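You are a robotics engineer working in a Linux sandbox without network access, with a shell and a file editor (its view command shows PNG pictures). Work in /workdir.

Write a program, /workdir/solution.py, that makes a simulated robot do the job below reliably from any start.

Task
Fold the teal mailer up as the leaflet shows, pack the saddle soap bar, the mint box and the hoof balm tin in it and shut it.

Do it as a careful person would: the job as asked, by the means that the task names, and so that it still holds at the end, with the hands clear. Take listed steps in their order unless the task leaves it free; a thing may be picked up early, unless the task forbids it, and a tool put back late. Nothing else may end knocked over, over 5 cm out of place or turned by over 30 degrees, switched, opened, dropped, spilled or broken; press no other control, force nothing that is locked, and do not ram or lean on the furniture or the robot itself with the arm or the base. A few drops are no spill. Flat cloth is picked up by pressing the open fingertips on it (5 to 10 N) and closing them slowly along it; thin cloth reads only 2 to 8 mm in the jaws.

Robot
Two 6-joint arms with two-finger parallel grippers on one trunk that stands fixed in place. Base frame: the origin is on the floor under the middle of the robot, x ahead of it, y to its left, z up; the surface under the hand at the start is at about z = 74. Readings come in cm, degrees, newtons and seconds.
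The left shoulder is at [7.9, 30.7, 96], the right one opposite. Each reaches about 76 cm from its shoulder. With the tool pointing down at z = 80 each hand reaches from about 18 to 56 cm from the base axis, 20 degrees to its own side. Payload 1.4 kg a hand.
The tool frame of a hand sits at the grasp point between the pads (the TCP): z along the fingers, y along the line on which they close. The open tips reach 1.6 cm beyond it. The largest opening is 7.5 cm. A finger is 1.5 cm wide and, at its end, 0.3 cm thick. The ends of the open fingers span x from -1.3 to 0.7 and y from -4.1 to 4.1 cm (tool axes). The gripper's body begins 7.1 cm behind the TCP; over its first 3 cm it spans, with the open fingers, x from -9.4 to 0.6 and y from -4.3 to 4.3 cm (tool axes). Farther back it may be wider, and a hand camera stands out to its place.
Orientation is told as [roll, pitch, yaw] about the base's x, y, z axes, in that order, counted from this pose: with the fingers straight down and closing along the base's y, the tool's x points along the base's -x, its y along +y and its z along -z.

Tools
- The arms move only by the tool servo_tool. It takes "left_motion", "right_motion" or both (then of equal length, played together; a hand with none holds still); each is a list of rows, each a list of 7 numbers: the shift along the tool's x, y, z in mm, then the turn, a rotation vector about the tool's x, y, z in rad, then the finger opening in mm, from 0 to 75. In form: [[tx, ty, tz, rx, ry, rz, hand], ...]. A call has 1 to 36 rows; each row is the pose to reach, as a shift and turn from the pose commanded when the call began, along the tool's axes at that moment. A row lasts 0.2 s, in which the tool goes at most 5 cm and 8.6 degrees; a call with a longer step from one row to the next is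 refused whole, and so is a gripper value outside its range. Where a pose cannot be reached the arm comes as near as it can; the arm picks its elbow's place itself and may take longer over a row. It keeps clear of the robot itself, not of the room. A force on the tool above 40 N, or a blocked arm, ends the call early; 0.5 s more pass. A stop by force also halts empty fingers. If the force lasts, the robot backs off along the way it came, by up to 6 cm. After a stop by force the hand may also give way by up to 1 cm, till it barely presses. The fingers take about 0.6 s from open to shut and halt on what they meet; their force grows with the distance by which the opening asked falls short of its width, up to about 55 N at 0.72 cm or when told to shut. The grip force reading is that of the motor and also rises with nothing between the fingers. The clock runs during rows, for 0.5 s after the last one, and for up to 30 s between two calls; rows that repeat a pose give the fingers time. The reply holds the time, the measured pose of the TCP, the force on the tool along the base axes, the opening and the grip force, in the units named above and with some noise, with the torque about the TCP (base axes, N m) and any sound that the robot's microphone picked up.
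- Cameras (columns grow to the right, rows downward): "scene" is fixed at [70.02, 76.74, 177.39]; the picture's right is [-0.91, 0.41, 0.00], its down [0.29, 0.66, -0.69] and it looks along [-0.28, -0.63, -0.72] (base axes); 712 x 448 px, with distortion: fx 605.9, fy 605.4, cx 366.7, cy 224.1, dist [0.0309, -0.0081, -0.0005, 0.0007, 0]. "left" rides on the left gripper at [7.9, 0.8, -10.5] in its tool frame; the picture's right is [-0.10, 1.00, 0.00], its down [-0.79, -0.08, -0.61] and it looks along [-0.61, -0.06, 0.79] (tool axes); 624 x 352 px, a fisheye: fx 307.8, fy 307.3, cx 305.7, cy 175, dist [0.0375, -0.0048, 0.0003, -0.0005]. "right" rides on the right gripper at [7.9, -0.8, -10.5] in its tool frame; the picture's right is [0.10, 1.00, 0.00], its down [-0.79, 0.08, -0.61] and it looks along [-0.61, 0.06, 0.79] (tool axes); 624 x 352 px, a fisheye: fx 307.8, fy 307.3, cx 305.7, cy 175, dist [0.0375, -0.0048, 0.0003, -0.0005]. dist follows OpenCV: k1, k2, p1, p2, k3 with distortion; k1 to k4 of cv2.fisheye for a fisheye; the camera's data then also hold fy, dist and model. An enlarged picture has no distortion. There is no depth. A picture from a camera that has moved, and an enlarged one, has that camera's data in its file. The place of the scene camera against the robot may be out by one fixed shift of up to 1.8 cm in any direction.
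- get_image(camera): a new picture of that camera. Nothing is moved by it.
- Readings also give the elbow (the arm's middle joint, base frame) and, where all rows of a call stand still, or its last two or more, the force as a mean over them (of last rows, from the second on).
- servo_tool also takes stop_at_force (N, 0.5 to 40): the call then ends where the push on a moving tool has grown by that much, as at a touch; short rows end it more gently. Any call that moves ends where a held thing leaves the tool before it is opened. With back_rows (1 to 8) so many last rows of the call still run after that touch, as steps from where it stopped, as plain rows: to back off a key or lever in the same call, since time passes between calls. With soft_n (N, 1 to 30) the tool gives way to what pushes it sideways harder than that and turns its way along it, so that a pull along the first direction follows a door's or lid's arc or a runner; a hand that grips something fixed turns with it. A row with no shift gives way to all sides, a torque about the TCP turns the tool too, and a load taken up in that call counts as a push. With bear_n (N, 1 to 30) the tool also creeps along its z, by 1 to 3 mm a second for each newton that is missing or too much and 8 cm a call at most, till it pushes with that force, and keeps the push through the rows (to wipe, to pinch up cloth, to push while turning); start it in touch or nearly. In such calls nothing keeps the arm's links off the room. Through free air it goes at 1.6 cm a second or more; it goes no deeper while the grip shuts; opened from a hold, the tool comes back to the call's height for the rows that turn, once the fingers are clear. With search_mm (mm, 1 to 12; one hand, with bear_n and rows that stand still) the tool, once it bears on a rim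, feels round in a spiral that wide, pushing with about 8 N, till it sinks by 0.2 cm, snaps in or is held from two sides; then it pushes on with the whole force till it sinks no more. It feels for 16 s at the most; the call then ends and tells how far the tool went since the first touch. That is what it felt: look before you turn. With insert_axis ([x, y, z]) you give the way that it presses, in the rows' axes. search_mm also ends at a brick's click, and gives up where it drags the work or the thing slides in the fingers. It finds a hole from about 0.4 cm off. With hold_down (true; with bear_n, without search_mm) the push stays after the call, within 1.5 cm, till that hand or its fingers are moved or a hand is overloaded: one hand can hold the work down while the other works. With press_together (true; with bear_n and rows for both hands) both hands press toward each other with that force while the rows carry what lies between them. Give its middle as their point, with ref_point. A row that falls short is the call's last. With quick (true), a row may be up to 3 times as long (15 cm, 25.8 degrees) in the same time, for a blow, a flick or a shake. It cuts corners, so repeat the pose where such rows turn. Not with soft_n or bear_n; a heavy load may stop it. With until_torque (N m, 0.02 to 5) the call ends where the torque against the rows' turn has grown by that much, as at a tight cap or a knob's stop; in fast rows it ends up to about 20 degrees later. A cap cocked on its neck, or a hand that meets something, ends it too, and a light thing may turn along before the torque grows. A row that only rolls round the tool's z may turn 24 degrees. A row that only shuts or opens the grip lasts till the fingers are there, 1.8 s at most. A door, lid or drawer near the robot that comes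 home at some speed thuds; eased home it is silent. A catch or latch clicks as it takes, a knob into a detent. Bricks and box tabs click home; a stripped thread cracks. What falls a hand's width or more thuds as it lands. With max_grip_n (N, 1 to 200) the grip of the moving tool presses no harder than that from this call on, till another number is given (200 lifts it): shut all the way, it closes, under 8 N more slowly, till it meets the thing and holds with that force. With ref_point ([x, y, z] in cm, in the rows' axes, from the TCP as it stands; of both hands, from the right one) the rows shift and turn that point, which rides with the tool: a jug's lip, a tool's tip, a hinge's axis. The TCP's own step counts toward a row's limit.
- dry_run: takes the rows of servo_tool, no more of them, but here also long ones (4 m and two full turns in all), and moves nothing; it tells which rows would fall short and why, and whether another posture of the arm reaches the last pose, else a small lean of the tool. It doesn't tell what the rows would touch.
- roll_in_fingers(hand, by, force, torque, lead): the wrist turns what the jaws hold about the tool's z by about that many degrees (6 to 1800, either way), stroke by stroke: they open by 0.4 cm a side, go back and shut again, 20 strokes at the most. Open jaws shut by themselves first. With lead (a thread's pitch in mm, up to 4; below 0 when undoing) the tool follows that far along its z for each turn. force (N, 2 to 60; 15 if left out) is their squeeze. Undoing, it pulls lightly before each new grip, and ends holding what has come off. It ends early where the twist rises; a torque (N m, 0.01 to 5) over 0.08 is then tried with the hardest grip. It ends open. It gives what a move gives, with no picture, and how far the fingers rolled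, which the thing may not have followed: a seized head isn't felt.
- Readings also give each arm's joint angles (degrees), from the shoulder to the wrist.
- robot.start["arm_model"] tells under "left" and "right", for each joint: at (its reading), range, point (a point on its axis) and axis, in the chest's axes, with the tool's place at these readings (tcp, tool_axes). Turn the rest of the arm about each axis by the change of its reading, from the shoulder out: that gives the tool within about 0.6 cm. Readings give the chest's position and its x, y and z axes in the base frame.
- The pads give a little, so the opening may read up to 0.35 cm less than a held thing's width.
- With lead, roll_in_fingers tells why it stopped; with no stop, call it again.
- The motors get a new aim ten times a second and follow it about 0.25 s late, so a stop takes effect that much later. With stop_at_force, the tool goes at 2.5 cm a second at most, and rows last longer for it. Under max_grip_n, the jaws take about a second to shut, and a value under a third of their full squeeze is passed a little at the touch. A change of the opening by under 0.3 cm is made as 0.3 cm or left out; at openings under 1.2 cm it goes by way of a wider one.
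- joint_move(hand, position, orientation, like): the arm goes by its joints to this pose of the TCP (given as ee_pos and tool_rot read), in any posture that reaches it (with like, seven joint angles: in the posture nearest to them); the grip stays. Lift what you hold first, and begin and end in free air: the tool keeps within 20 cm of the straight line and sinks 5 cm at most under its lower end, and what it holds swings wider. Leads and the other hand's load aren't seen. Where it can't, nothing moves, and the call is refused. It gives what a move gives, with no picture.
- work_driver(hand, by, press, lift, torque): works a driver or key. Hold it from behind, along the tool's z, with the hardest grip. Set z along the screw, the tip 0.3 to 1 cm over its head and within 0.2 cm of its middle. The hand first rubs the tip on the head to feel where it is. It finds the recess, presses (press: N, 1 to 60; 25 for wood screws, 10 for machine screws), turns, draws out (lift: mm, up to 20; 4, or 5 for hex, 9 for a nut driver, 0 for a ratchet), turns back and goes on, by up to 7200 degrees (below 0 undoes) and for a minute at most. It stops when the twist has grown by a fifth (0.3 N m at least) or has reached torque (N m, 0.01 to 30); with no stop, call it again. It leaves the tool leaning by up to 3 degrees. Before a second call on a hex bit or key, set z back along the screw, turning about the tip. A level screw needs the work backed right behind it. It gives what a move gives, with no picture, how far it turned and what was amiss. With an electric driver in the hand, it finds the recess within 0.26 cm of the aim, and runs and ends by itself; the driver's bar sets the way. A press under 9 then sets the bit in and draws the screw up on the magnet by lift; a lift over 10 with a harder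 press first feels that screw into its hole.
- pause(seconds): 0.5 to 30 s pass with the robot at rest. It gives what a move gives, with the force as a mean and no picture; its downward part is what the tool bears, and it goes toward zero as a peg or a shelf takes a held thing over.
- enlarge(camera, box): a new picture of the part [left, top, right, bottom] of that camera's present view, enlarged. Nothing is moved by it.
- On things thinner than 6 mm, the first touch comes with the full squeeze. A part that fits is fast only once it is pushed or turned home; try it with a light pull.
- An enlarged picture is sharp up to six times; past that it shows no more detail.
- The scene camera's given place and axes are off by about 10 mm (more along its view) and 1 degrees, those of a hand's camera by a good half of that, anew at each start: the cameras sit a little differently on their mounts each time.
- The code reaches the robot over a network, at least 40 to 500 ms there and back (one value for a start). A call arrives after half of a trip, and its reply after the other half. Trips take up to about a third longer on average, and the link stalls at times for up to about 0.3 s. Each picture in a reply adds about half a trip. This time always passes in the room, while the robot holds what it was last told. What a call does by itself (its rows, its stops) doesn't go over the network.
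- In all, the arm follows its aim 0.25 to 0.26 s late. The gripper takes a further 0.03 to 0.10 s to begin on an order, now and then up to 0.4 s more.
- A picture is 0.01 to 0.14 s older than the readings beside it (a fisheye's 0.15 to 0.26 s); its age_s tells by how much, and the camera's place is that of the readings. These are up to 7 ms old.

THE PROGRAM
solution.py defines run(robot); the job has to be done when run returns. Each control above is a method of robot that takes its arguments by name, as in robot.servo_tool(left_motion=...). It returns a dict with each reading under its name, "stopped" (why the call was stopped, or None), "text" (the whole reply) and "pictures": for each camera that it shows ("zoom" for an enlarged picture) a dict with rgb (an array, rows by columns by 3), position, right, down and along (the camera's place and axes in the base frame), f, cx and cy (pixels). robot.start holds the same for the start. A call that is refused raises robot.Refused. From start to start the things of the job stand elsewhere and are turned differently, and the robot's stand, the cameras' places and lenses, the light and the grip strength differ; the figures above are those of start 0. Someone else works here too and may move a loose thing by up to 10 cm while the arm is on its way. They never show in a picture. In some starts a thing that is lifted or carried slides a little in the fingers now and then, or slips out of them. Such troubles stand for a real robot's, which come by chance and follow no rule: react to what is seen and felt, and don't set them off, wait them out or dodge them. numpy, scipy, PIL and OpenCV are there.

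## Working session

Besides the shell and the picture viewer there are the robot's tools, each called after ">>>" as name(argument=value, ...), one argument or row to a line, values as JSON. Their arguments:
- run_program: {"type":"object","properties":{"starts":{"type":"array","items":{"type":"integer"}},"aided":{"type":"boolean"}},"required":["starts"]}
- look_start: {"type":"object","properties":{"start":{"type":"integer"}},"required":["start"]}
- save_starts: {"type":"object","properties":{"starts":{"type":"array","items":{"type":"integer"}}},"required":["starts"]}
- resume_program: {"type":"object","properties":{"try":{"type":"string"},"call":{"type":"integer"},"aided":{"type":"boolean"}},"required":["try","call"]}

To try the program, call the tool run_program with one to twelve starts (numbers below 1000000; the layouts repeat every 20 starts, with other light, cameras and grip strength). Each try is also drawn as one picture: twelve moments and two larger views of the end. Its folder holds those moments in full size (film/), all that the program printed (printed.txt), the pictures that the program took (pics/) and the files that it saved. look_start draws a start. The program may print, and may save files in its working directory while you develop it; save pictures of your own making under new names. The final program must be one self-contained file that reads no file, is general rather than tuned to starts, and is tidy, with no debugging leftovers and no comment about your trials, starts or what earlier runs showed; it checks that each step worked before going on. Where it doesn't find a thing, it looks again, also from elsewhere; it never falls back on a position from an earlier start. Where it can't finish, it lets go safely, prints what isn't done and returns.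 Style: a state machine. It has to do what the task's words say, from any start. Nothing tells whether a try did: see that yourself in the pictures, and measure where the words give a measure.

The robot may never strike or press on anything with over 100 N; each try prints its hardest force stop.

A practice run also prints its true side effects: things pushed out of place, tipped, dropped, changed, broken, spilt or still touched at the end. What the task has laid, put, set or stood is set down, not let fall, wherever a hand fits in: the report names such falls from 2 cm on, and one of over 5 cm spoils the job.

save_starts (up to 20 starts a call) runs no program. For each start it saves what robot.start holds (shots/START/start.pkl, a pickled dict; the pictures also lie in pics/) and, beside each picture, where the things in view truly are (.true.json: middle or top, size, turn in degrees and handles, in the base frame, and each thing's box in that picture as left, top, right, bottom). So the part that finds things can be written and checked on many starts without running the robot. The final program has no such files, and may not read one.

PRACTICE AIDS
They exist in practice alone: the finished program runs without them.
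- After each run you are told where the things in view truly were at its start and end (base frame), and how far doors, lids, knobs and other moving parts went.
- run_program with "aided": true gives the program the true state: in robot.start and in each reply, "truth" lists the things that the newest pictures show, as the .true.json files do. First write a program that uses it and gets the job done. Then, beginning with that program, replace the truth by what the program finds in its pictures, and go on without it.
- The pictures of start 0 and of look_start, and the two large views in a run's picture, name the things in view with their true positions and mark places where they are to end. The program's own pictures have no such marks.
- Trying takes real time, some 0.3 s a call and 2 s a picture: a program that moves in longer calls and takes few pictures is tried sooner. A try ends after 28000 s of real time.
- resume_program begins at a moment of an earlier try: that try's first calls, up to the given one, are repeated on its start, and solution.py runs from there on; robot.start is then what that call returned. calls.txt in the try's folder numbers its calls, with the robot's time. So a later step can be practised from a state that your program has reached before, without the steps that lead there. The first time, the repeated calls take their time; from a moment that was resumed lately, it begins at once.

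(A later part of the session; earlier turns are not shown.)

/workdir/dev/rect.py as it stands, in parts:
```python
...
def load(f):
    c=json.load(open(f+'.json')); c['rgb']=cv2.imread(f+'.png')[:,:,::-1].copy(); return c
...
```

```bash
cd /workdir; cat src/a_base.py; cat src/b_model.py
```

```text
"""Folds the teal mailer, packs the soap, the mint box and the tin in it and shuts it.

Lengths are in cm, angles in degrees, forces in N. The mailer's frame has its origin on the table
under the middle of the base, X to the right, Y toward the lid and Z up.
"""
from collections import namedtuple

import cv2
import numpy as np
from scipy.optimize import least_squares
from scipy.spatial.transform import Rotation

TABLE = 74.0
HANDS = ('left', 'right')
SIDE = {'left': -1, 'right': 1}
OTHER = {'left': 'right', 'right': 'left'}
EX, EY, EZ = np.eye(3)


class Setback(Exception):
    """A step did not work out; it may be tried again after a new look."""


# ---------------------------------------------------------------- geometry

def vec(*values):
    return np.array(values, float)


def unit(v):
    return np.asarray(v, float) / (np.linalg.norm(v, axis=-1, keepdims=True) + 1e-12)


def sind(angle):
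    return np.sin(np.radians(angle))


def cosd(angle):
    return np.cos(np.radians(angle))


def wrap(angle, period=360):
    return (angle + period / 2) % period - period / 2


def rotvec(v):
    return Rotation.from_rotvec(v, degrees=True).as_matrix()


def logrot(R):
    return Rotation.from_matrix(R).as_rotvec(degrees=True)


def rot(axis, angle):
    return rotvec(np.multiply.outer(angle, axis))


DOWN = np.diag([-1.0, 1.0, -1.0])


def tool(yaw=0.0, lean=(0.0, 0.0)):
    """Attitude in the mailer's frame. At yaw 0 the camera is at the front and the fingers close
    along X; lean tells by how many degrees the tips then point toward X and Y."""
    return rotvec([lean[1], -lean[0], 0]) @ rot(EZ, yaw + 90) @ DOWN


# ---------------------------------------------------------------- arms

JOINT_LOW = vec(-148, -88, 2, -88, 2, -118)
JOINT_HIGH = vec(173, 118, 175, 88, 178, 118)
STIFFNESS = np.radians(vec(80, 80, 80, 10, 10, 10))     # N m per degree
DEAD_BAND = vec(0.38, 1.15, 0.87, 0.85, 0.9, 0.9)       # by so much friction holds a joint back
DROOP = vec(0, 0.1, 0.14, 0.1, 0, 0)
BACKLASH = vec(0.2, 0.12, 0.06, 0.1, 0.1, 0.08)
UPPER_ARM, FOREARM, WRIST_LINK, HAND_LINK = 26.4, vec(24.5, 0, 6), 7.4, vec(4.4, 0, 16.63)
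LINK_MASSES = vec(1.3, 1.0, 0.45, 0.4, 0.6)
FLANGE = np.array([[0, 0, 1.0], [0, 1, 0], [-1, 0, 0]])
TIP = vec(0, 0, 1.6)

Chain = namedtuple('Chain', 'tcp R origins axes')


def arm_base(side):
    return vec(6, -30 * side, 96)


def forward(side, q):
    """The tool's pose and each joint's origin and axis for angles q (..., 6)."""
    q1, q2, q3, q4, q5, q6 = np.moveaxis(np.asarray(q, float), -1, 0)
    R1 = rot(EZ, side * q1)
    R3 = R1 @ rot(EY, q2 + q3 - 90)
    R4 = R3 @ rot(EY, q4)
    R5 = R4 @ rot(EZ, -side * (q5 - 90))
    R = R5 @ rot(EX, side * q6) @ FLANGE
    shoulder = arm_base(side) + 2 * R1[..., 0]
    elbow = shoulder + UPPER_ARM * (R1 @ rot(EY, q2))[..., 2]
    knuckle = elbow + R3 @ FOREARM
    wrist = knuckle + WRIST_LINK * R4[..., 0]
    origins = [shoulder - 2 * R1[..., 0], shoulder, elbow, knuckle, wrist, wrist]
    axes = [side * R1[..., 2], R1[..., 1], R1[..., 1], R1[..., 1], -side * R4[..., 2], side * R5[..., 0]]
    return Chain(wrist + R @ HAND_LINK, R, np.stack(origins, -2), np.stack(axes, -2))


def inverse(side, tcp, R):
    """Joint angles for a pose of the tool, and their least distance from a limit (below 0: out of reach)."""
    wrist = tcp - R @ HAND_LINK - arm_base(side)
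    swing = np.degrees(np.arctan2(wrist[1], wrist[0]))
    pitch, yaw, roll = Rotation.from_matrix(rot(EZ, -swing) @ R @ FLANGE.T).as_euler('YZX', degrees=True)
    out = np.hypot(*wrist[:2]) - 2 - WRIST_LINK * cosd(pitch)
    up = wrist[2] + WRIST_LINK * sind(pitch)
    span, fore = np.hypot(out, up), np.linalg.norm(FOREARM)

    def corner(a, b, c):
        return np.degrees(np.arccos(np.clip((a * a + b * b - c * c) / (2 * a * b), -1, 1)))

    q2 = 90 - np.degrees(np.arctan2(up, out)) - corner(UPPER_ARM, span, fore)
    q3 = 180 - corner(UPPER_ARM, fore, span) + np.degrees(np.arctan2(FOREARM[2], FOREARM[0]))
    q = vec(side * swing, q2, q3, pitch - q2 - q3 + 90, 90 - side * yaw, side * roll)
    return q, min((q - JOINT_LOW).min(), (JOINT_HIGH - q).min(), 4 * (UPPER_ARM + fore - span - 0.5))


def joint_torques(chain, point, force):
    """N m at each joint for a force at a point."""
    return (chain.axes * np.cross(point - chain.origins, force)).sum(-1) / 100


def weight_torques(chain):
    _, shoulder, elbow, knuckle, wrist, _ = chain.origins
    centres = [(shoulder + elbow) / 2, (elbow + knuckle) / 2, knuckle, wrist, wrist + 8 * chain.R[:, 2]]
    return sum(joint_torques(chain, centre, -9.81 * mass * EZ) * (np.arange(6) <= last)
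               for centre, mass, last in zip(centres, LINK_MASSES, (1, 2, 2, 3, 5)))


class Arm:
    """What lies between an arm's readings and its true pose: joint offsets, sag and the camera's seat."""

    PRIOR = np.r_[np.zeros(6), 0, 0.1, 0.3, 0.3, 0.3, 0, np.zeros(6)]
    SPREAD = np.r_[1, 1, 1.5, 3, 3, 3, 1e-3, 0.15, 0.3, 0.5, 0.5, 1e-3, 0.4, 0.4, 0.4, 0.7, 0.7, 0.7]

    def __init__(self, hand, start):
        self.side = SIDE[hand]
        self.errors = self.PRIOR.copy()
        chain, picture = forward(self.side, read_joints(start, hand)), start['pictures'][hand]
        self.seat = chain.R.T @ (picture['position'] - chain.tcp), chain.R.T @ picture_axes(picture)

    def deviation(self, q, lead):
        sag = self.errors[6:12] * weight_torques(forward(self.side, q))
        return self.errors[:6] + sag - BACKLASH * lead / DEAD_BAND

    def camera(self, q_true):
        chain = forward(self.side, q_true)
        position, axes = self.seat[0] + self.errors[12:15], self.seat[1] @ rotvec(self.errors[15:])
        return chain.tcp + chain.R @ position, chain.R @ axes


def read_joints(reply, hand):
    return np.array(reply[hand + '_joint angles'], float)[[0, 1, 3, 4, 5, 6]]


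def picture_axes(picture):
    return Rotation.from_matrix(np.stack([picture[k] for k in ('right', 'down', 'along')], 1)).as_matrix()


# ---------------------------------------------------------------- the mailer

CARD = 0.27
HALF_WIDTH, HALF_DEPTH, HEIGHT = 9.33, 5.15, 6.3
EAR_HINGE, EAR_END = 8.99, 13.58
WING_HINGE, WING_END = 8.21, 13.5
FRONT_END, LID_HINGE, TUCK_HINGE, TUCK_END = 11.39, 11.44, 21.48, 27.12
TOP_HINGE, INNER_HINGE, INNER_END = 15.63, 16.3, 22.23

Panel = namedtuple('Panel', 'parent pivot axis outline')


def mailer_panels():
    """The blank's panels, parents first, with their outlines as they lie flat."""
    panels = {}

    def add(name, parent, pivot, axis, outline):
        panels[name] = Panel(parent, vec(*pivot, CARD / 2), vec(*axis, 0), np.array(outline, float))

    def both(half):
        return half + [(-x, y) for x, y in half[::-1]]

    add('base', None, (0, 0), (1, 0), both([(HALF_WIDTH, -HALF_DEPTH), (HALF_WIDTH, HALF_DEPTH)]))
    add('front', 'base', (0, -HALF_DEPTH), (-1, 0),
        both([(0.3, -10.34), (0.8, -10.6), (1.12, -FRONT_END), (EAR_HINGE, -FRONT_END), (EAR_HINGE, -HALF_DEPTH)]))
    add('back', 'base', (0, HALF_DEPTH), (1, 0), both([(EAR_HINGE, HALF_DEPTH), (EAR_HINGE, LID_HINGE)]))
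    add('lid', 'back', (0, LID_HINGE), (1, 0), both([(WING_HINGE, LID_HINGE), (WING_HINGE, TUCK_HINGE)]))
    add('tuck', 'lid', (0, TUCK_HINGE), (1, 0),
        both([(7.68, TUCK_HINGE), (7.68, 24.9), (7.52, 25.75), (7.0, 26.52), (6.28, 26.98), (5.5, TUCK_END)]))
    ear = [(EAR_HINGE, 5.5), (13.2, 5.5), (EAR_END, 5.88), (EAR_END, 9.62), (11.15, 11.04), (EAR_HINGE, 11.18)]
    flaps = [
        ('front ear', 'front', EAR_HINGE, [(x, -y) for x, y in ear[::-1]]),
        ('back ear', 'back', EAR_HINGE, ear),
        ('wing', 'lid', WING_HINGE, [(WING_HINGE, 11.78), (9.43, 12.02), (10.68, 12.72), (11.78, 13.7),
                                     (12.8, 14.95), (WING_END, 16), (WING_END, 18.8), (WING_HINGE, 20.78)]),
        ('outer', 'base', HALF_WIDTH, [(HALF_WIDTH, -HALF_DEPTH), (9.8, -5.28), (TOP_HINGE, -5.28),
                                       (TOP_HINGE, 5.28), (9.8, 5.28), (HALF_WIDTH, HALF_DEPTH)]),
        ('top', '{} outer', TOP_HINGE, [(TOP_HINGE, -4.86), (INNER_HINGE, -4.83),
                                        (INNER_HINGE, 4.83), (TOP_HINGE, 4.86)]),
        ('inner', '{} top', INNER_HINGE, [(INNER_HINGE, -4.83), (INNER_END, -4.5),
                                          (INNER_END, 4.5), (INNER_HINGE, 4.83)])]
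    for hand, side in SIDE.items():
        for name, parent, hinge, outline in flaps:
            add(f'{hand} {name}', parent.format(hand), (side * hinge, 0), (0, -side),
                [(side * x, y) for x, y in outline[::side]])
    return panels


PANELS = mailer_panels()
NAMES = list(PANELS)
CHART_SCALE, CHART_HALF = 40, 30


def panel_chart():
    """A raster of the flat blank that holds each panel's number, and -1 beside the card."""
    chart = np.full((2 * CHART_HALF * CHART_SCALE,) * 2, -1, np.int16)
    for number, panel in reversed(list(enumerate(PANELS.values()))):
        cv2.fillPoly(chart, [np.round((panel.outline + CHART_HALF) * CHART_SCALE).astype(np.int32)], number)
    return chart


CHART = panel_chart()


def panel_at(points):
    cell = np.clip((points[..., :2] + CHART_HALF) * CHART_SCALE + 0.5, 0, len(CHART) - 1).astype(int)
    return CHART[cell[..., 1], cell[..., 0]]


def rim_samples(step=0.45):
    """Points on both faces along all panels' rims: panel number, place on the flat blank, direction."""
    rows = []
    for number, panel in enumerate(PANELS.values()):
        for a, b in zip(panel.outline, np.roll(panel.outline, -1, 0)):
            count = int(np.linalg.norm(b - a) / step)
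            rows += [(number, *(a + (b - a) * (i + 0.5) / count), z, *unit(b - a), 0)
                     for i in range(count) for z in (0, CARD)]
    rows = np.array(rows)
    rows = rows[(np.abs(rows[:, 1]) < INNER_END - 0.1) | (np.abs(rows[:, 2]) > 1.3)]      # the tabs are white
    return rows[:, 0].astype(int), rows[:, 1:4], rows[:, 4:]


RIM_PANEL, RIM_POINT, RIM_DIRECTION = rim_samples()


class Mailer:
    """The mailer's place on the table (x, y, yaw) and the angle of each crease."""

    def __init__(self, values):
        self.values = {**dict.fromkeys(NAMES[1:], 0.0), **values}
        self.R, self.origin = rot(EZ, self['yaw']), vec(self['x'], self['y'], TABLE)
        frames = {}
        for name, panel in PANELS.items():
            R, t = frames.get(panel.parent, (self.R, self.origin))
            fold = rot(panel.axis, self[name]) if panel.parent else np.eye(3)
            frames[name] = R @ fold, t + R @ (panel.pivot - fold @ panel.pivot)
        self.turns, self.shifts = (np.array(part) for part in zip(*frames.values()))

    def __getitem__(self, key):
        return self.values[key]

    def but(self, changes):
        return Mailer({**self.values, **changes})

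    def world(self, point):
        return self.origin + np.asarray(point, float) @ self.R.T

    def local(self, point):
        return (point - self.origin) @ self.R

    def place(self, numbers, points):
        """Where points of the flat blank, each on its panel, now are in the room."""
        return np.einsum('...ij,...j->...i', self.turns[numbers], points) + self.shifts[numbers]

    def cast(self, eye, rays):
        """For each ray: the distance to the card, and whether it meets a teal face there and not a cut edge."""
        eyes = np.einsum('pi,pij->pj', eye - self.shifts, self.turns)[:, None]
        rays = np.einsum('ni,pij->pnj', rays, self.turns)
        faces = (vec(0, CARD)[:, None, None] - eyes[..., 2]) / (rays[..., 2] + 1e-9)
        near, far = faces.min(0), faces.max(0)
        first, second = (panel_at(eyes + rays * t[..., None]) for t in (near, far))
        own = np.arange(len(NAMES))[:, None]
        distance = np.where(first == own, near, np.where(second == own, far, np.inf))
        distance[near <= 0] = np.inf
        hit, column = distance.argmin(0), np.arange(rays.shape[1])
        distance = distance[hit, column]
        return distance, np.isfinite(distance) & (first[hit, column] >= 0)


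# ---------------------------------------------------------------- pictures

class View:
    """A hand camera's picture with the camera's pose and the joint readings that go with it."""

    def __init__(self, hand, picture, q, lead, pose):
        self.hand, self.q, self.lead = hand, q, lead
        self.eye, self.axes = pose
        self.focal, self.centre = vec(picture['f'], picture['fy']), vec(picture['cx'], picture['cy'])
        self.lens = np.r_[np.asarray(picture['dist'])[::-1], 1]
        self.rgb = np.asarray(picture['rgb'])
        colour = self.rgb.astype(np.float32)
        red, green, blue = np.moveaxis(colour, -1, 0)
        bright = colour.mean(-1)
        self.teal = ((green + blue) / 2 - red) / (bright + 20)
        grey = (np.ptp(cv2.blur(colour, (3, 3)), axis=-1) < 0.2 * bright + 8) & (bright < 130)
        robot = cv2.morphologyEx(grey.astype(np.uint8), cv2.MORPH_OPEN, np.ones((5, 5), np.uint8))
        self.hidden = cv2.dilate(robot, np.ones((7, 7), np.uint8)).astype(np.float32)

    def project(self, points, pose=None):
        eye, axes = pose or (self.eye, self.axes)
        p = (points - eye) @ axes
        off = np.linalg.norm(p[..., :2], axis=-1, keepdims=True) + 1e-9
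        angle = np.minimum(np.arctan2(off, p[..., 2:]), 1.6)
        return self.centre + self.focal * p[..., :2] / off * angle * np.polyval(self.lens, angle ** 2)

    def rays(self, pixels):
        p = (pixels - self.centre) / self.focal
        off = angle = np.linalg.norm(p, axis=-1, keepdims=True) + 1e-9
        for _ in range(5):
            angle = off / np.polyval(self.lens, np.minimum(angle, 1.6) ** 2)
        return np.concatenate([p / off * np.sin(angle), np.cos(angle)], -1) @ self.axes.T


def sample(image, pixels, outside=np.nan):
    pixels = np.ascontiguousarray(pixels, np.float32)
    return cv2.remap(image, pixels, None, cv2.INTER_LINEAR, borderMode=cv2.BORDER_CONSTANT, borderValue=outside)


Edges = namedtuple('Edges', 'index target normal offset found')


def match_edges(view, mailer, reach, chosen=None):
    """Where the teal ends in the picture, within reach pixels of each rim point that should show it."""
    index = np.arange(len(RIM_PANEL)) if chosen is None else np.flatnonzero(chosen)
    points = mailer.place(RIM_PANEL[index], RIM_POINT[index])
    pixels = view.project(points)
    along = view.project(mailer.place(RIM_PANEL[index], RIM_POINT[index] + 0.1 * RIM_DIRECTION[index])) - pixels
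    normal = unit(along)[:, ::-1] * [1, -1]
    sides = np.concatenate([pixels - 0.7 * normal, pixels + 0.7 * normal])
    distance, teal = (part.reshape(2, -1) for part in mailer.cast(view.eye, view.rays(sides)))
    keep = (teal[0] != teal[1]) & (distance.min(0) > np.linalg.norm(points - view.eye, axis=1) - 0.6)
    keep &= (sample(view.hidden, pixels[None], 1)[0] < 0.5) & (np.linalg.norm(along, axis=1) > 0.2)
    index, pixels, normal = index[keep], pixels[keep], (normal * np.where(teal[:1].T, 1, -1))[keep]
    if not len(index):
        return Edges(index, pixels, normal, np.zeros(0), np.zeros(0, bool))
    steps = np.arange(-reach - 2.5, reach + 2.6, 0.5)
    profile = np.nan_to_num(sample(view.teal, pixels[:, None] + normal[:, None] * steps[:, None]))
    drop = profile[:, :-4] - profile[:, 4:]
    score = np.where(profile[:, :-10] > 0.2, drop[:, 3:-3], 0) * (1 - 0.3 * np.abs(steps[5:-5]) / reach)
    best, row = score.argmax(1), np.arange(len(index))
    before, peak, after = (drop[row, best + k] for k in (2, 3, 4))
    offset = steps[5:-5][best] + 0.25 * np.clip((before - after) / np.minimum(before - 2 * peak + after, -1e-6), -2, 2)
    return Edges(index, pixels + normal * offset[:, None], normal, offset, score[row, best] > 0.1)


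def edge_errors(view, mailer, edges, pose=None):
    pixels = view.project(mailer.place(RIM_PANEL[edges.index], RIM_POINT[edges.index]), pose)
    return ((pixels - edges.target) * edges.normal).sum(1)[edges.found]


def robust_step(errors, x, spread, scale):
    """Two reweighted Gauss-Newton steps on errors(x), with x held near 0 by its spread; also x's information."""
    for _ in range(2):
        error = errors(x)
        jacobian = np.stack([(errors(x + step) - error) / 0.01 for step in 0.01 * np.eye(len(x))], 1)
        weighted = jacobian.T / (1 + (error / scale) ** 2) / (4 * scale) ** 2
        information = weighted @ jacobian
        x = x - np.linalg.solve(information + np.diag(spread ** -2.0), weighted @ error + x / spread ** 2)
    return x, information


def nudged(pose, x):
    return pose[0] + x[:3], rotvec(x[3:]) @ pose[1]


def fit_camera(view, mailer):
    """Moves the view's camera till the mailer fits its picture; gives the count of edge points that agree."""
    start, x = (view.eye, view.axes), np.zeros(6)
    for reach in (36, 28, 20, 14, 9, 5, 3, 2):
        edges = match_edges(view, mailer, reach)
        x, view.information = robust_step(lambda y: edge_errors(view, mailer, edges, nudged(start, y)),
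                                          x, vec(2, 2, 2, 5, 5, 5), max(reach / 4, 0.6))
        view.eye, view.axes = nudged(start, x)
    agree = (np.abs(edge_errors(view, mailer, edges)) < 1.2).sum()
    return agree if agree > 0.7 * len(edges.index) else 0


MAP_X, MAP_Y = np.arange(0, 90, 0.5), np.arange(-75, 75, 0.5)
MAP_POINTS = np.stack([*np.meshgrid(MAP_X, MAP_Y), np.full((len(MAP_Y), len(MAP_X)), TABLE)], -1)


def search_blank(views):
    """The flat blank's rough place, by sliding its shape over the pictures as laid on the table."""
    evidence = 0
    for view in views:
        pixels = view.project(MAP_POINTS)
        evidence = evidence + np.clip(5 * sample(view.teal, pixels, 0), -1, 1) * (sample(view.hidden, pixels, 1) < 0.5)
    evidence = np.pad(evidence.astype(np.float32), 60)
    grid = np.stack([*np.meshgrid(*[np.arange(-60, 61) * 0.5] * 2), np.zeros((121, 121))], -1)
    results = []
    for yaw in range(-180, 180, 4):
        shape = (panel_at(grid @ rot(EZ, yaw)) >= 0).astype(np.float32)
        scores = cv2.matchTemplate(evidence, 2 * shape - cv2.dilate(shape, np.ones((13, 13))), cv2.TM_CCORR)
        _, score, _, (column, row) = cv2.minMaxLoc(scores)
        results.append((score / shape.sum(), MAP_X[column], MAP_Y[row], yaw))
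    score, x, y, yaw = max(results)
    return Mailer({'x': x, 'y': y, 'yaw': yaw}) if score > 0.3 else None


def calibrate(arms, views, mailer):
    """Fits both arms' errors and the blank's place to views whose cameras were fitted to that blank.
    Gives the blank and each view's misfit; the views' cameras are moved along with the blank."""
    whiten = [np.linalg.cholesky(np.linalg.inv(np.linalg.inv(view.information + 1e-3 * np.eye(6))
                                               + np.diag(vec(0.05, 0.05, 0.05, 0.12, 0.12, 0.12) ** 2))).T
              for view in views]
    seen = [(mailer.local(view.eye), mailer.R.T @ view.axes) for view in views]

    def misfits(x):
        for arm, errors in zip(arms.values(), x[3:].reshape(2, -1)):
            arm.errors = Arm.PRIOR + errors * Arm.SPREAD
        origin, R, rows = vec(x[0], x[1], TABLE), rot(EZ, x[2]), []
        for view, (eye, axes), weight in zip(views, seen, whiten):
            arm = arms[view.hand]
            view.eye, view.axes = origin + R @ eye, R @ axes
            eye, axes = arm.camera(view.q + arm.deviation(view.q, view.lead))
            rows.append(weight @ np.r_[eye - view.eye, logrot(axes @ view.axes.T)])
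        return np.array(rows)

    first = np.r_[mailer['x'], mailer['y'], mailer['yaw'],
                  np.ravel([(arm.errors - Arm.PRIOR) / Arm.SPREAD for arm in arms.values()])]
    x = least_squares(lambda y: np.r_[misfits(y).ravel(), y[3:]], first, method='lm', ftol=1e-4).x
    return mailer.but({'x': x[0], 'y': x[1], 'yaw': x[2]}), np.sqrt((misfits(x) ** 2).mean(1))
```

```bash
cd /workdir; cat dev/rig2.py dev/x1.py; echo ------; cat dev/e8.py; echo -----; cat dev/e9.py; echo ----; cat dev/e3.py
```

```text
BAND=np.array([.38,1.15,.87,.85,.9,.9]); BIAS=np.array([0,.1,.14,.1,0,0]); KJ=np.array([80,80,80,10,10,10.])
def jac(h,q,off):
    p,R=fk(h,q); J=np.zeros((3,6))
    for i in range(6):
        p1,R1=fk(h,q+np.eye(6)[i]*1e-3); J[:,i]=(p1+R1@off-p-R@off)/100/np.radians(1e-3)
    return J
class Rig2(Rig):
    """waypoints (p,R,gap,F,off): wanted read pose, force on the world at tool point off."""
    def __init__(s,robot):
        super().__init__(robot); s.want=dict(s.cmd); s.lead={h:np.zeros(6) for h in H}; s.scene=robot.start['pictures']['scene']
        s.F={h:np.zeros(3) for h in H}; s.off={h:np.array([0,0,1.6]) for h in H}; s.qc={h:ik(h,*s.want[h])[0] for h in H}
    def path(s,h,wps,v,w,df):
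        p,R=s.want[h]; g=s.g[h]; F=s.F[h]; out=[]
        for wp in wps:
            wp=list(wp)+[None]*4
            p1=np.array(wp[0],float) if wp[0] is not None else p; R1=wp[1] if wp[1] is not None else R; g1=wp[2] if wp[2] is not None else g
            F1=np.array(wp[3],float) if wp[3] is not None else np.zeros(3)
            rv=Rot.from_matrix(R.T@R1).as_rotvec()
            n=int(max(1,np.ceil(np.linalg.norm(p1-p)/v-1e-6),np.ceil(np.degrees(np.linalg.norm(rv))/w-1e-6),np.ceil(np.linalg.norm(F1-F)/df-1e-6)))
            for k in range(1,n+1): out.append((p+(p1-p)*k/n,R@Rot.from_rotvec(rv*k/n).as_matrix(),g+(g1-g)*k/n,F+(F1-F)*k/n))
            p,R,g,F=p1,R1,g1,F1
        return out
    def go(s,left=None,right=None,v=3,w=6,df=2,hold=0,**kw):
        P={h:s.path(h,x,v,w,df) for h,x in (('left',left),('right',right)) if x is not None}
        rows={}; n=max(len(x) for x in P.values())+hold
        for h,path in P.items():
            path+= [path[-1]]*(n-len(path))
            q=ik(h,*s.want[h])[0]; rows[h]=[]
            for p,R,gap,F in path:
                q1,slack=ik(h,p,R)
                if slack<0.3 or (q1<QLO).any() or (q1>QHI).any(): print('LIMIT',h,p,q1,slack)
                s.lead[h]=np.clip(s.lead[h]+(q1-q)*6,-BAND,BAND)
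                q=q1; ff=np.degrees(jac(h,q,s.off[h]).T@F/KJ) if F.any() else 0
                qc=q+s.lead[h]-BIAS+ff
                if (qc<QLO-1).any() or (qc>QHI+1).any(): print('CLIMIT',h,qc)
                rows[h].append((*fk(h,qc),gap))
            s.want[h]=path[-1][:2]; s.F[h]=path[-1][3]
        for i in range(0,n,36):
            a={}
            for h in rows:
                p0,Rz=s.cmd[h]
                a[h+'_motion']=[[*(Rz.T@(p-p0)*10).tolist(),*Rot.from_matrix(Rz.T@R).as_rotvec().tolist(),float(np.clip(g,0,75))] for p,R,g in rows[h][i:i+36]]
            s.last=s.r.servo_tool(**a,**kw); s.n+=1
            for h in rows:
                p,R,g=rows[h][i:i+36][-1]; s.cmd[h]=(p,R); s.g[h]=g
            snd=[l for l in s.last['text'].split('\n') if 'sound' in l.lower() or 'click' in l or 'heard' in l]
            if snd: print('SOUND',snd)
            if s.last['stopped']:
                print('STOP',s.last['stopped'])
                for h in rows: s.sync(h); s.want[h]=s.cmd[h]; s.lead[h]*=0; s.F[h]=np.zeros(3)
                break
        return s.last
    def wait(s,t=0.5): s.last=s.r.pause(seconds=t)
import sys
def start_log():
    sys.stdout=open('log.txt','w',buffering=1)
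def tool(yaw=0,lean=(0,0)):
    """mailer frame; yaw 0: camera on the front side; lean: degrees that the tips point toward (X, Y)."""
    R=rot([0,0,1],yaw+90)@R0; a=np.hypot(*lean)
    return R if a<1e-6 else rot([lean[1],-lean[0],0],a)@R
class Mf:
    def __init__(s,g,C,yaw,err): s.g=g; s.C=np.array(C,float); s.R=rot([0,0,1],yaw); s.err=err
    def __call__(s,h,tip,R,gap=None,F=None):
        Rb=s.R@R; return (s.C+s.R@np.array(tip,float)-Rb@s.g.off[h]-s.err[h],Rb,gap,None if F is None else s.R@np.array(F,float))
    def tip(s,h):
        p,R=s.g.meas(h); return s.R.T@(p+R@s.g.off[h]+s.err[h]-s.C)
    def rep(s,h,tag=''):
        g=s.g; print(f"{tag} t={g.last['time']} {h[0]} tip={s.tip(h)} F={s.R.T@np.array(g.last[h+'_contact_force'])} dR={s.R.T@Rot.from_matrix(g.meas(h)[1]@g.want[h][1].T).as_rotvec(degrees=True)} g={g.last[h+'_finger_gap']}")
    def look(s,tag,at=(0,5,2),half=14):
        g=s.g; g.zoom_at(s.C+s.R@at,half); g.angles(tag); m=g.truth.get('teal mailer')
        if m: s.C[:2]=m['centre'][:2]; s.R=rot([0,0,1],m['yaw'])
    def ang(s,n): return s.g.truth.get('teal mailer '+n,{}).get('now',0)
------
def run(robot):
    start_log(); g=Rig2(robot)
    M=Mf(g,[38.3,-1,74],-90,{'left':np.array([-.3,.4,-.2]),'right':np.array([-.7,-.3,0])})
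    RL=tool(0,(30,0)); HP=[-4,4,.3]
    g.go(left=[M('left',[-4,4,6],RL,0)],right=[M('right',[16,7.5,8],tool(),0)],v=2.5,w=4.5,hold=3)
    g.go(left=[M('left',HP,RL),M('left',HP,RL,0,[0,0,-16])],v=1,hold=2); M.rep('left','press')
    look=lambda t:M.look(t,(10,8,2),9)
    Y=7.3; hx=8.99; ex=13.58
    for lean,N,gap in ((0,9,0),(5,9,75)):
        R=tool(0,(-lean,0)); g.off['right']=np.array([0,np.sign(R[0,1])*(gap/20 if gap else -.3),1.6])
        P=lambda x,z,F=None:M('right',[x,Y,z],R,gap,F)
        g.go(right=[P(ex+1.2,4),P(ex+1.2,1)],v=2,w=5,hold=1)
        g.go(right=[P(ex+1.2,.1),P(ex+1.2,.1,[0,0,-3])],v=.4,hold=2); zc=M.tip('right')[2]; M.rep('right',f'lean {lean} N {N} down')
        g.go(right=[P(ex+1.2,zc,[0,0,-2]),P(ex,zc,[-3,0,-2]),P(ex,zc,[-N,0,-2])],left=[M('left',HP,RL,0,[0,0,-16])]*4+[M('left',HP,RL,0,[N*.4,0,-16])],v=.3,df=1.5,hold=2); M.rep('right','  push')
        for a in (10,25,40,55):
            c,s_=np.cos(np.radians(a)),np.sin(np.radians(a)); n=N*(1-a/150)
            g.go(right=[P(hx+4.59*c,zc+4.59*s_,[-n*c-2*s_,0,-n*s_+2*c])],v=.25,hold=2); M.rep('right',f'  {a}')
            if M.tip('right')[0]<hx+4.59*c-1.2: break
        look('  up'); ok=M.ang('right back ear')>5
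        t=M.tip('right')
        g.go(right=[P(t[0],t[2]),P(t[0]+2,t[2]+1),P(ex+2,4)],left=[M('left',HP,RL,0,[0,0,-16])],v=1,hold=2); look('  rest')
        if ok: break
    R=tool(0,(-30,0)); g.off['right']=np.array([0,0,1.6]); P=lambda x,z,F=None:M('right',[x,Y,z],R,0,F)
    g.go(right=[P(16,2)])
    for x,z in ((10.3,2.3),(9.3,2.5),(8.3,2.5),(7.3,2.3),(6.5,1.8),(5.8,1.2)) if ok else ():
        g.go(right=[P(14.5,1),P(13,.8),P(10,2.5),P(x,z)],v=.6,hold=4); M.rep('right',f'{x} {z}'); look('push')
        g.go(right=[P(10,3),P(14,1)],v=.8,hold=4); look('   rest')
    g.wait(10); look('   10 s')
    g.wait(30); look('   40 s')
    g.wait(30); g.wait(30); look('   100 s')
-----
def run(robot):
    start_log(); g=Rig2(robot)
    M=Mf(g,[38.3,-1,74],-90,{'left':np.array([-.3,.4,-.2]),'right':np.array([-.7,-.3,0])})
    look=lambda t,at=(0,0,2),half=16:M.look(t,at,half)
    def drag(d,yaw=0):
        R=tool(0,(0,15)); S={'left':-1,'right':1}
        g.go(**{h:[M(h,[12*S[h],0,5],R,0)] for h in H},v=2.5,w=4.5,hold=2)
        g.go(**{h:[M(h,[12*S[h],0,.3],R),M(h,[12*S[h],0,.3],R,0,[0,0,-5])] for h in H},v=1,hold=1)
        Z=rot([0,0,1],yaw); W={}
        for h in H:
            a=np.array([12*S[h],0,.3]); b=Z@a+[*d,0]; f=unit(b-a)*2.5+[0,0,-5]
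            W[h]=[M(h,a,R,0,f),M(h,b,Z@R,0,f),M(h,b,Z@R,0,[0,0,-3])]
        g.go(**W,v=.6,hold=2); [M.rep(h,'dragged') for h in H]
        g.go(**{h:[M(h,M.tip(h),Z@R),M(h,M.tip(h)+[0,0,6],Z@R)] for h in H},v=1.5); look('drag')
    drag((0,3))
    RL=tool(-45,(25,-10)); HP=[0,2.5,.3]
    hold=lambda F=(0,0),n=16:M('left',HP,RL,0,[*F,-n])
    g.go(left=[M('left',[0,2.5,6],RL,0)],right=[M('right',[14,-8,5],tool(90),0)],v=2.5,w=4.5,hold=2)
    g.go(left=[M('left',HP,RL),hold()],v=1,hold=2); M.rep('left','press')
    R=tool(90); g.off['right']=np.array([0,np.sign(R[1,1])*.3,1.6])
    P=lambda y,z,F=None,X=2.5:M('right',[X,y,z],R,0,F)
    g.go(right=[P(-6.5,4,X=19),P(-6.5,.05,X=19),P(-4.7,.05,X=19)],v=1,hold=2)
    for f in (1,2,3,4,6):
        g.go(right=[P(-4.7,.05,[0,f,-1],X=19)],hold=4); M.rep('right',f'yaw {f}')
        if M.tip('right')[1]>-4: break
    g.go(right=[P(-6,.1,X=19),P(-7,4,X=19)],v=1); look('yawed')
    ex=-11.39; hy=-5.15; L=6.24; N=9
    g.go(right=[P(ex-1.2,4),P(ex-1.2,1)],v=2,w=5,hold=1)
    g.go(right=[P(ex-1.2,.1),P(ex-1.2,.1,[0,0,-3])],v=.4,hold=2); zc=M.tip('right')[2]; M.rep('right','down')
    g.go(right=[P(ex-1.2,zc,[0,0,-2]),P(ex,zc,[0,3,-2]),P(ex,zc,[0,N,-2])],left=[hold()]*4+[hold((0,-3))],v=.3,df=1.5,hold=2); M.rep('right','  push')
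    for a in (10,25,40,55):
        c,s_=np.cos(np.radians(a)),np.sin(np.radians(a)); n=N*(1-a/150)
        g.go(right=[P(hy-L*c,zc+L*s_,[0,n*c+2*s_,-n*s_+2*c])],v=.3,hold=2); M.rep('right',f'  {a}')
        if M.tip('right')[1]>hy-L*c+1.2: break
    look('  up',(0,-5,2),10); t=M.tip('right')
    g.go(right=[P(t[1],t[2]),P(t[1]-3,t[2]+1),P(ex-3,4)],left=[hold()],v=1,hold=2); look('  rest',(0,-5,2),10)
    R=tool(45,(0,35)); g.off['right']=np.array([0,0,1.6]); X=4
    arc=lambda a,r=4.8,F=None:M('right',[X,hy-r*np.cos(np.radians(a))-.5*np.sin(np.radians(a)),.13+r*np.sin(np.radians(a))-.5*np.cos(np.radians(a))],R,0,F)
    g.go(right=[P(ex-3,1,X=X),P(ex,.7,X=X)],v=1,w=5)
    for top in (90,130,160):
        g.go(right=[arc(a) for a in range(15,top+1,5)],v=1,hold=5); M.rep('right',f'push {top}'); M.rep('left'); look('push',(0,-5,2),10)
        g.go(right=[arc(a) for a in range(top,14,-10)],v=1,hold=2); look('  rest',(0,-5,2),10)
    for e in (25,50):
        R=tool(0,(0,0)); X=12.5
        g.go(right=[P(ex-3,12,X=X),P(-3,12,X=X),P(-3,3,X=X),M('right',[8.99+3.5*np.cos(np.radians(e)),-5.15-3.5*np.sin(np.radians(e)),3],R,0,[0,-1,0])],v=1.5,hold=5); look('ear back',(8,-5,2),10)
        g.go(right=[P(-3,3,X=X),P(-3,10,X=X)],v=1.5,hold=2); look('  rest',(8,-5,2),10)
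    g.go(left=[M('left',HP,RL),M('left',[-8,0,12],RL)],right=[P(0,12,X=14)],v=1.5)
    drag((7,-2),-35)
----
def run(robot):
    g=Rig1(robot); P=[]; out=open('log.txt','w')
    import sys; sys.stdout=out
    g.go(left=[([30,25,92],R0,0)],right=[([30,-25,92],R0,0)],v=2.5,w=4)
    for h,s in (('left',1),('right',-1)):
        for p,R in (([30,s*8,90],R0),([36,s*4,82],rot([1,0,0],-s*30)@R0),([40,s*10,84],rot([0,0,1],-s*60)@R0),([32,s*6,84],rot([0,0,1],-s*45)@rot([0,1,0],-25)@R0),([42,s*5,86],rot([0,1,0],-10)@R0),([42,s*5,86],rot([0,1,0],0)@R0),([42,s*5,86],rot([0,1,0],-10)@R0),([36,s*2,82],rot([0,0,1],s*50)@R0),([36,s*2,82],rot([0,0,1],s*30)@R0),([36,s*8,82],rot([1,0,0],-s*45)@rot([0,0,1],-s*90)@R0),([36,s*8,82],rot([1,0,0],-s*30)@rot([0,0,1],-s*90)@R0),([25,s*8,82],rot([0,1,0],-30)@R0)):
            g.go(**{h:[(p,R,0)]},v=2.5,w=4.5); g.show(h); g.wait(1.0); g.show(h,'   '); P.append((h,g.pic(h),{k:v for k,v in g.last.items() if k!='pictures'},g.lead[h].copy()))
        g.go(**{h:[([30,s*30,92],R0,0)]},v=2.5,w=4.5)
    pickle.dump(P,open('views.pkl','wb')); out.close(); sys.stdout=sys.__stdout__
```

```bash
cd /workdir; ls start0 start0/pics shots/7 shots/7/pics view | head -100; cat dev/lib0.py; cat /tmp/c.py
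```

```text
shots/7:
pics
start.pkl

shots/7/pics:
000_left.json
000_left.png
000_left.true.json
000_right.json
000_right.png
000_right.true.json
000_scene.json
000_scene.png
000_scene.true.json

start0:
pics

start0/pics:
000_left.json
000_left.png
000_right.json
000_right.png
000_scene.json
000_scene.png

view:
a.png
b.png
rect0.png
rect1.png
import numpy as np, time, pickle
from scipy.spatial.transform import Rotation as Rot
np.set_printoptions(precision=2, suppress=True, linewidth=160)
R0=np.diag([-1.,1,-1])
def rpy2R(r): return Rot.from_euler('xyz',r,degrees=True).as_matrix()@R0
def R2rpy(R): return Rot.from_matrix(R@R0).as_euler('xyz',degrees=True)
def rot(axis,deg):
    a=np.array(axis,float); return Rot.from_rotvec(a/np.linalg.norm(a)*np.radians(deg)).as_matrix()
def unit(v): v=np.array(v,float); return v/np.linalg.norm(v)
def frame(z,x):
    z=unit(z); x=np.array(x,float); x=unit(x-z*(x@z)); return np.stack([x,np.cross(z,x),z],1)
H=('left','right')
class Rig:
    def __init__(s,robot):
        s.r=robot; s.last=robot.start; s.cmd={}; s.g={}
        for h in H: s.sync(h); s.g[h]=s.last[h+'_finger_gap']*10 if s.last[h+'_finger_gap']<7.4 else 75
        s.n=0
    def meas(s,h): return np.array(s.last[h+'_ee_pos']), rpy2R(s.last[h+'_tool_rot'])
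    def sync(s,h): s.cmd[h]=s.meas(h)
    def interp(s,h,wps,v,w):
        p,R=s.cmd[h]; g=s.g[h]; out=[]
        for wp in wps:
            p1=np.array(wp[0],float) if wp[0] is not None else p; R1=wp[1] if len(wp)>1 and wp[1] is not None else R; g1=wp[2] if len(wp)>2 and wp[2] is not None else g
            rv=Rot.from_matrix(R.T@R1).as_rotvec()
            n=int(max(1,np.ceil(np.linalg.norm(p1-p)/v-1e-6),np.ceil(np.degrees(np.linalg.norm(rv))/w-1e-6)))
            for k in range(1,n+1): out.append((p+(p1-p)*k/n,R@Rot.from_rotvec(rv*k/n).as_matrix(),g+(g1-g)*k/n))
            p,R,g=p1,R1,g1
        return out
    def move(s,left=None,right=None,v=3,w=7,hold=0,**kw):
        P={h:s.interp(h,x,v,w) for h,x in (('left',left),('right',right)) if x is not None}
        n=max(len(x) for x in P.values())+hold
        for h in P: P[h]+= [P[h][-1]]*(n-len(P[h]))
        for i in range(0,n,36):
            a={}
            for h in P:
                p0,Rz=s.cmd[h]
                a[h+'_motion']=[[*(Rz.T@(p-p0)*10).tolist(),*Rot.from_matrix(Rz.T@R).as_rotvec().tolist(),float(np.clip(g,0,75))] for p,R,g in P[h][i:i+36]]
            s.last=s.r.servo_tool(**a,**kw); s.n+=1
            for h in P:
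                p,R,g=P[h][i:i+36][-1]; s.cmd[h]=(p,R); s.g[h]=g
            if s.last['stopped']:
                print('STOP',s.last['stopped'])
                for h in P: s.sync(h)
                break
        return s.last
    def show(s,h,tag=''):
        p,R=s.meas(h); pc,Rc=s.cmd[h]
        print(f"{tag} t={s.last['time']} {h[0]} p={p} e={p-pc} re={Rot.from_matrix(R@Rc.T).as_rotvec(degrees=True)} F={s.last[h+'_contact_force']} q={s.last[h+'_joint angles']} g={s.last[h+'_finger_gap']}")
    def pic(s,cam):
        r=s.r.get_image(camera=cam); s.truth={t['name']:t for t in r.get('truth',[])}; return r['pictures'][cam]
    def zoom(s,cam,box):
        r=s.r.enlarge(camera=cam,box=[int(b) for b in box]); s.truth={t['name']:t for t in r.get('truth',[])}; return r['pictures']['zoom']
    def zoom_at(s,P,half):
        c=s.scene; d=np.array(P)-c['position']; z=d@c['along']; u=c['cx']+c['f']*(d@c['right'])/z; v=c['cy']+c['f']*(d@c['down'])/z; r=half*c['f']/z
        return s.zoom('scene',[max(0,u-r*1.5),max(0,v-r),min(712,u+r*1.5),min(448,v+r)])
    def angles(s,tag=''):
        m=s.truth.get('teal mailer')
        print(tag,'M',m and (m['centre'],m['yaw'],m['tilt']),{''.join(w[0] for w in n.split()[2:]):t['now'] for n,t in s.truth.items() if 'now' in t and abs(t['now'])>0.5})
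exec(open('src/a_base.py').read()); exec(open('src/b_model.py').read())
import pickle,time
np.set_printoptions(precision=2,suppress=True,linewidth=170)
for s in (7,18):
    st=pickle.load(open(f'shots/{s}/start.pkl','rb')); P=pickle.load(open(f'runs/006_start{s}/views.pkl','rb'))
    arms={h:Arm(h,st) for h in HANDS}; V=[]
    for h,pic,r,lead in P:
        q=read_joints(r,h); V.append(View(h,pic,q,lead,arms[h].camera(q+arms[h].deviation(q,lead))))
    t=time.time(); m=search_blank([V[0],V[12]]); print(m.values['x'],m['y'],m['yaw'],time.time()-t)
    t=time.time(); n=[fit_camera(v,m) for v in V]; print(np.array(n),time.time()-t)
    V=[v for v,k in zip(V,n) if k>40]
    t=time.time(); m,mis=calibrate(arms,V,m); print(m['x'],m['y'],m['yaw'],mis,time.time()-t)
    for h in HANDS: print(arms[h].errors)
    E=[]
    for v in V:
        a=arms[v.hand]; e,ax=a.camera(v.q+a.deviation(v.q,v.lead)); ch=forward(a.side,v.q+a.deviation(v.q,v.lead)); tip=ax.T@(ch.tcp+ch.R@TIP-e); E.append(v.eye+v.axes@tip-e-ax@tip)
    print('tip err rms',np.sqrt((np.array(E)**2).mean(0)),np.abs(E).max(0))
```

View /workdir/start0/pics/000_scene.png

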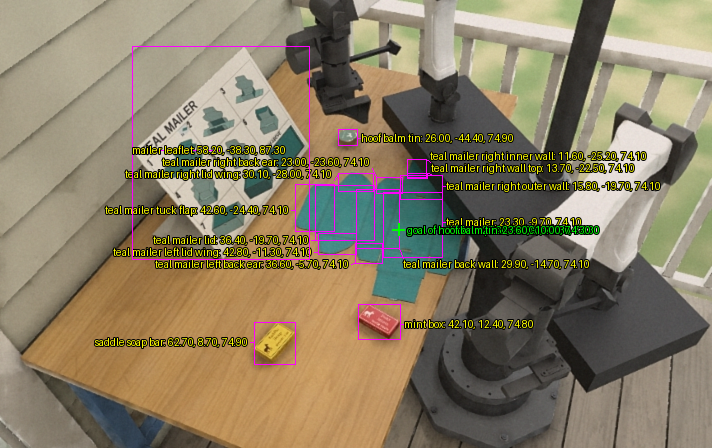

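```bash
cd /workdir; cat > /tmp/lay.py <<'E'
import json,glob,numpy as np
for s in range(20):
    T={}
    for f in glob.glob(f'shots/{s}/pics/*.true.json'):
        d=json.load(open(f))
        for t in (d if isinstance(d,list) else d.get('things',d)):
            T[t['name']]=t
    m=T['teal mailer']; c=np.array(m['centre'][:2]); y=np.radians(m['yaw']); R=np.array([[np.cos(y),-np.sin(y)],[np.sin(y),np.cos(y)]])
    o=f"{s:2d} M({c[0]:.0f},{c[1]:.0f},{m['yaw']:.0f})"
    for n in ('saddle soap bar','mint box','hoof balm tin','mailer leaflet'):
        t=T.get(n)
        if t:
            p=np.array(t['centre'][:2]); l=(p-c)@R
            o+=f" {n.split()[-2]}({p[0]:.0f},{p[1]:.0f},{t['yaw']:.0f})[{l[0]:.0f},{l[1]:.0f}]"
    print(o)
print(T['mailer leaflet']); print(T['teal mailer']); print(T['hoof balm tin']); print(list(T))
E
python3 /tmp/lay.py; cat runs/015_start7/log.txt | cut -c1-170; ls runs/015_start7 runs/015_start7/pics | head -40
```

```text
 0 M(23,-10,-127) soap(63,9,-147)[-38,20] mint(42,12,122)[-29,2] balm(26,-44,56)[26,23] mailer(58,-38,-137)[2,45]
 1 M(22,-4,-105) soap(38,22,-6)[-30,9] mint(20,26,-141)[-29,-9] balm(37,-33,38)[23,22]
 2 M(34,9,-88) soap(41,51,147)[-42,8] mint(49,35,125)[-25,16] balm(43,-19,-44)[28,8]
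 3 M(25,0,-106) soap(55,32,-75)[-38,20] mint(48,20,176)[-25,17] balm(27,-42,-137)[40,13]
 4 M(28,2,-127) soap(53,23,-68)[-32,7] mint(24,25,-44)[-16,-17] balm(42,-36,-6)[22,34]
 5 M(28,13,-108) soap(25,42,120)[-27,-12] mint(46,44,177)[-35,7] balm(39,-13,-73)[22,18]
 6 M(37,12,-78) soap(51,35,-104)[-20,18] mint(45,51,-71)[-37,15] balm(58,-6,-14)[22,17]
 7 M(38,-1,-90) soap(65,21,-48)[-22,26] mint(52,30,78)[-31,14] balm(36,-52,162)[51,-2]
 8 M(35,-7,-123) soap(54,21,-51)[-34,1] mint(30,14,143)[-15,-16] balm(47,-35,-69)[17,25]
 9 M(39,-3,-107) soap(60,23,-99)[-31,13] mint(34,27,114)[-27,-13] balm(33,-38,-66)[36,5]
10 M(37,0,-128) soap(49,30,56)[-31,-9] mint(60,27,177)[-35,1] balm(61,-22,68)[3,32]
11 M(31,6,-56) soap(34,31,131)[-19,16] mint(54,30,165)[-7,33] balm(42,-28,-82)[34,-11]
12 M(38,-13,-62) soap(57,19,-99)[-19,31] mint(30,22,-146)[-35,9] balm(38,-44,70)[28,-15]
13 M(46,-6,-85) soap(61,27,45)[-32,18] mint(44,30,-121)[-36,1] balm(54,-38,53)[33,5]
14 M(26,12,-61) soap(40,39,44)[-17,26] mint(56,42,-89)[-12,42] balm(21,-25,-38)[30,-21]
15 M(41,-5,-107) soap(51,28,-77)[-35,0] mint(31,32,-25)[-32,-20] balm(60,-30,177)[18,25]
16 M(30,11,-124) soap(51,24,101)[-23,10] mint(42,37,-127)[-28,-4] balm(41,-32,4)[29,34]
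17 M(41,3,-95) soap(66,25,-105)[-23,23] mint(42,35,145)[-31,-2] balm(41,-30,-155)[33,3]
18 M(34,-5,-107) soap(42,40,-2)[-46,-5] mint(48,28,167)[-36,4] balm(43,-28,173)[20,15]
19 M(31,-5,-55) soap(45,19,72)[-12,25] mint(59,33,110)[-15,45] balm(45,-37,26)[34,-7]
dragged t=8.3 l tip=[-12.08   2.77   0.29] F=[-1.  -3.2  3.7] dR=[-0.6   0.1  -0.57] g=0.0
dragged t=8.3 r tip=[12.1   2.95  0.3 ] F=[ 1.4 -3.4  3.3] dR=[-0.4  -0.19  0.35] g=0.0
drag M ([40.8, -1.0, 74.2], -90.0, 0) {}
press t=20.0 l tip=[-0.14  2.58  0.07] F=[ 0.   4.4 19.7] dR=[ 0.44  0.29 -0.49] g=0.0
yaw 1 t=25.4 r tip=[19.21 -5.62 -0.06] F=[-0.2 -5.2  3.4] dR=[-2.   -0.61  0.29] g=0.0
yaw 2 t=27.2 r tip=[19.24 -5.58 -0.04] F=[ 0.2 -6.   1.5] dR=[-2.   -0.6   0.19] g=0.0
yaw 3 t=28.9 r tip=[19.23 -5.52 -0.03] F=[-0.2 -6.2  1.3] dR=[-1.9  -0.6   0.19] g=0.0
yaw 4 t=30.7 r tip=[19.27 -5.11  0.  ] F=[ 0.5 -5.8  1.5] dR=[-1.2  -0.6   0.19] g=0.0
yaw 6 t=32.5 r tip=[19.18 -3.71  0.1 ] F=[ 1.7 -6.7  0.7] dR=[ 1.6  -0.39  0.41] g=0.0
yawed M ([41.4, -1.2, 74.1], -86.0, 0) {}
down t=40.8 r tip=[  2.38 -12.5    0.3 ] F=[0.21 0.09 7.  ] dR=[ 0.5 -0.  -0.3] g=0.0
  push t=43.8 r tip=[ 1.23 -6.03  1.17] F=[ 2.01 -2.85  1.6 ] dR=[10.98  2.46  0.47] g=0.0
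  10 t=44.7 r tip=[ 0.93 -5.68  1.42] F=[ 1.5  -1.51 -0.5 ] dR=[11.48  2.86  0.42] g=0.0
  up M ([41.4, -1.2, 74.1], -86.0, 0) {}
  rest M ([41.4, -1.2, 74.1], -86.0, 0) {}
push 90 t=56.4 r tip=[2.41 0.86 0.21] F=[  0.34 -13.76   6.6 ] dR=[-0.18 -2.38  6.19] g=0.0
 t=56.4 l tip=[-0.47  2.91  0.13] F=[ 2.85  4.91 12.7 ] dR=[0.54 0.87 1.7 ] g=0.0
push M ([41.5, -1.2, 74.1], -86.0, 0) {}
  rest M ([41.5, -1.2, 74.1], -86.0, 0) {}
push 130 t=64.1 r tip=[2.54 0.71 0.16] F=[  1.11 -15.72   7.5 ] dR=[-0.15 -2.65  6.02] g=0.0
 t=64.1 l tip=[-0.47  2.83  0.13] F=[ 2.81  4.41 13.1 ] dR=[0.48 0.79 1.88] g=0.0
push M ([41.5, -1.2, 74.1], -86.0, 0) {}
  rest M ([41.5, -1.2, 74.1], -86.0, 0) {}
push 160 t=74.2 r tip=[3.96 1.09 0.81] F=[  6.55 -18.1   10.7 ] dR=[ 0.79 -3.78  2.8 ] g=0.0
 t=74.2 l tip=[-1.    3.69  0.14] F=[-0.2   5.73 11.3 ] dR=[ 0.75 -0.24  2.57] g=0.0
push M ([42.3, -0.6, 74.1], -86.0, 0) {}
  rest M ([42.3, -0.5, 74.1], -86.0, 0) {}
ear back M ([42.3, -0.5, 74.1], -86.0, 0) {}
  rest M ([42.3, -0.5, 74.1], -86.0, 0) {}
ear back M ([42.3, -0.5, 74.1], -86.0, 0) {}
  rest M ([42.3, -0.5, 74.1], -86.0, 0) {}
STOP stopped in row 6 (right hand): the force on the tool passed its limit at 42 N (the readings are from after the stop) (hand on the other arm); the commanded pose is n
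dragged t=97.1 l tip=[-2.84  3.91  0.36] F=[-3.81 -4.24  5.3 ] dR=[-2.12 -0.01 -2.72] g=0.0
dragged t=97.1 r tip=[16.89 -9.79  0.31] F=[-1.77  0.42  1.8 ] dR=[-2.72  0.12 -0.26] g=0.0
drag M ([40.8, -3.5, 74.1], -111.0, 0) {}
runs/015_start7:
calls.txt
film
film.png
log.txt
pics
printed.txt
solution.py

runs/015_start7/pics:
000_left.json
000_left.png
000_right.json
000_right.png
000_scene.json
000_scene.png
006_zoom.json
006_zoom.png
021_zoom.json
021_zoom.png
027_zoom.json
027_zoom.png
030_zoom.json
030_zoom.png
034_zoom.json
034_zoom.png
036_zoom.json
036_zoom.png
039_zoom.json
039_zoom.png
041_zoom.json
041_zoom.png
044_zoom.json
044_zoom.png
046_zoom.json
046_zoom.png
048_zoom.json
048_zoom.png
050_zoom.json
050_zoom.pngTraceback (most recent call last):
  File "/tmp/lay.py", line 16, in <module>
    print(T['mailer leaflet']); print(T['teal mailer']); print(T['hoof balm tin']); print(list(T))
          ~^^^^^^^^^^^^^^^^^^
KeyError: 'mailer leaflet'
```

```bash
cd /workdir; python3 - <<'E'
import json
d=json.load(open('shots/7/pics/000_scene.true.json'))
for t in (d if isinstance(d,list) else d['things']):
    if any(k in t['name'] for k in ('lid','back wall','right inner','tin','leaflet')) or t['name']=='teal mailer': print(json.dumps(t))
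E
tail -5 runs/015_start7/calls.txt | cut -c1-400; grep -n "STOP" runs/015_start7/log.txt; tail -c 1500 runs/015_start7/printed.txt
```

```text
{"name": "teal mailer", "centre": [38.3, -1.0, 74.1], "size": [18.6, 10.3, 0.3], "yaw": -90.0, "tilt": 0, "foot_top_z": [74.0, 74.3], "box": [275, 199, 340, 256]}
{"name": "hoof balm tin", "centre": [36.5, -51.7, 74.9], "size": [5.0, 5.0, 1.8], "yaw": 162.0, "tilt": 0, "foot_top_z": [74.0, 75.8], "box": [373, 377, 401, 405]}
{"name": "teal mailer right inner wall", "centre": [38.2, -20.4, 74.1], "handles": [[38.1, -22.7, 74.1]], "moves": "turns", "axis": [-1.0, 0.01, 0.0], "pivot": [38.2, -17.3, 74.1], "now": -0.0, "shut_open": [90.0, 0.0], "box": [309, 263, 359, 294]}
45 87.5 s servo_tool
46 91.5 s servo_tool
47 97.1 s servo_tool
48 99.1 s servo_tool
49 99.3 s enlarge
32:STOP stopped in row 6 (right hand): the force on the tool passed its limit at 42 N (the readings are from after the stop) (hand on the other arm); the commanded pose is now the measured one
```

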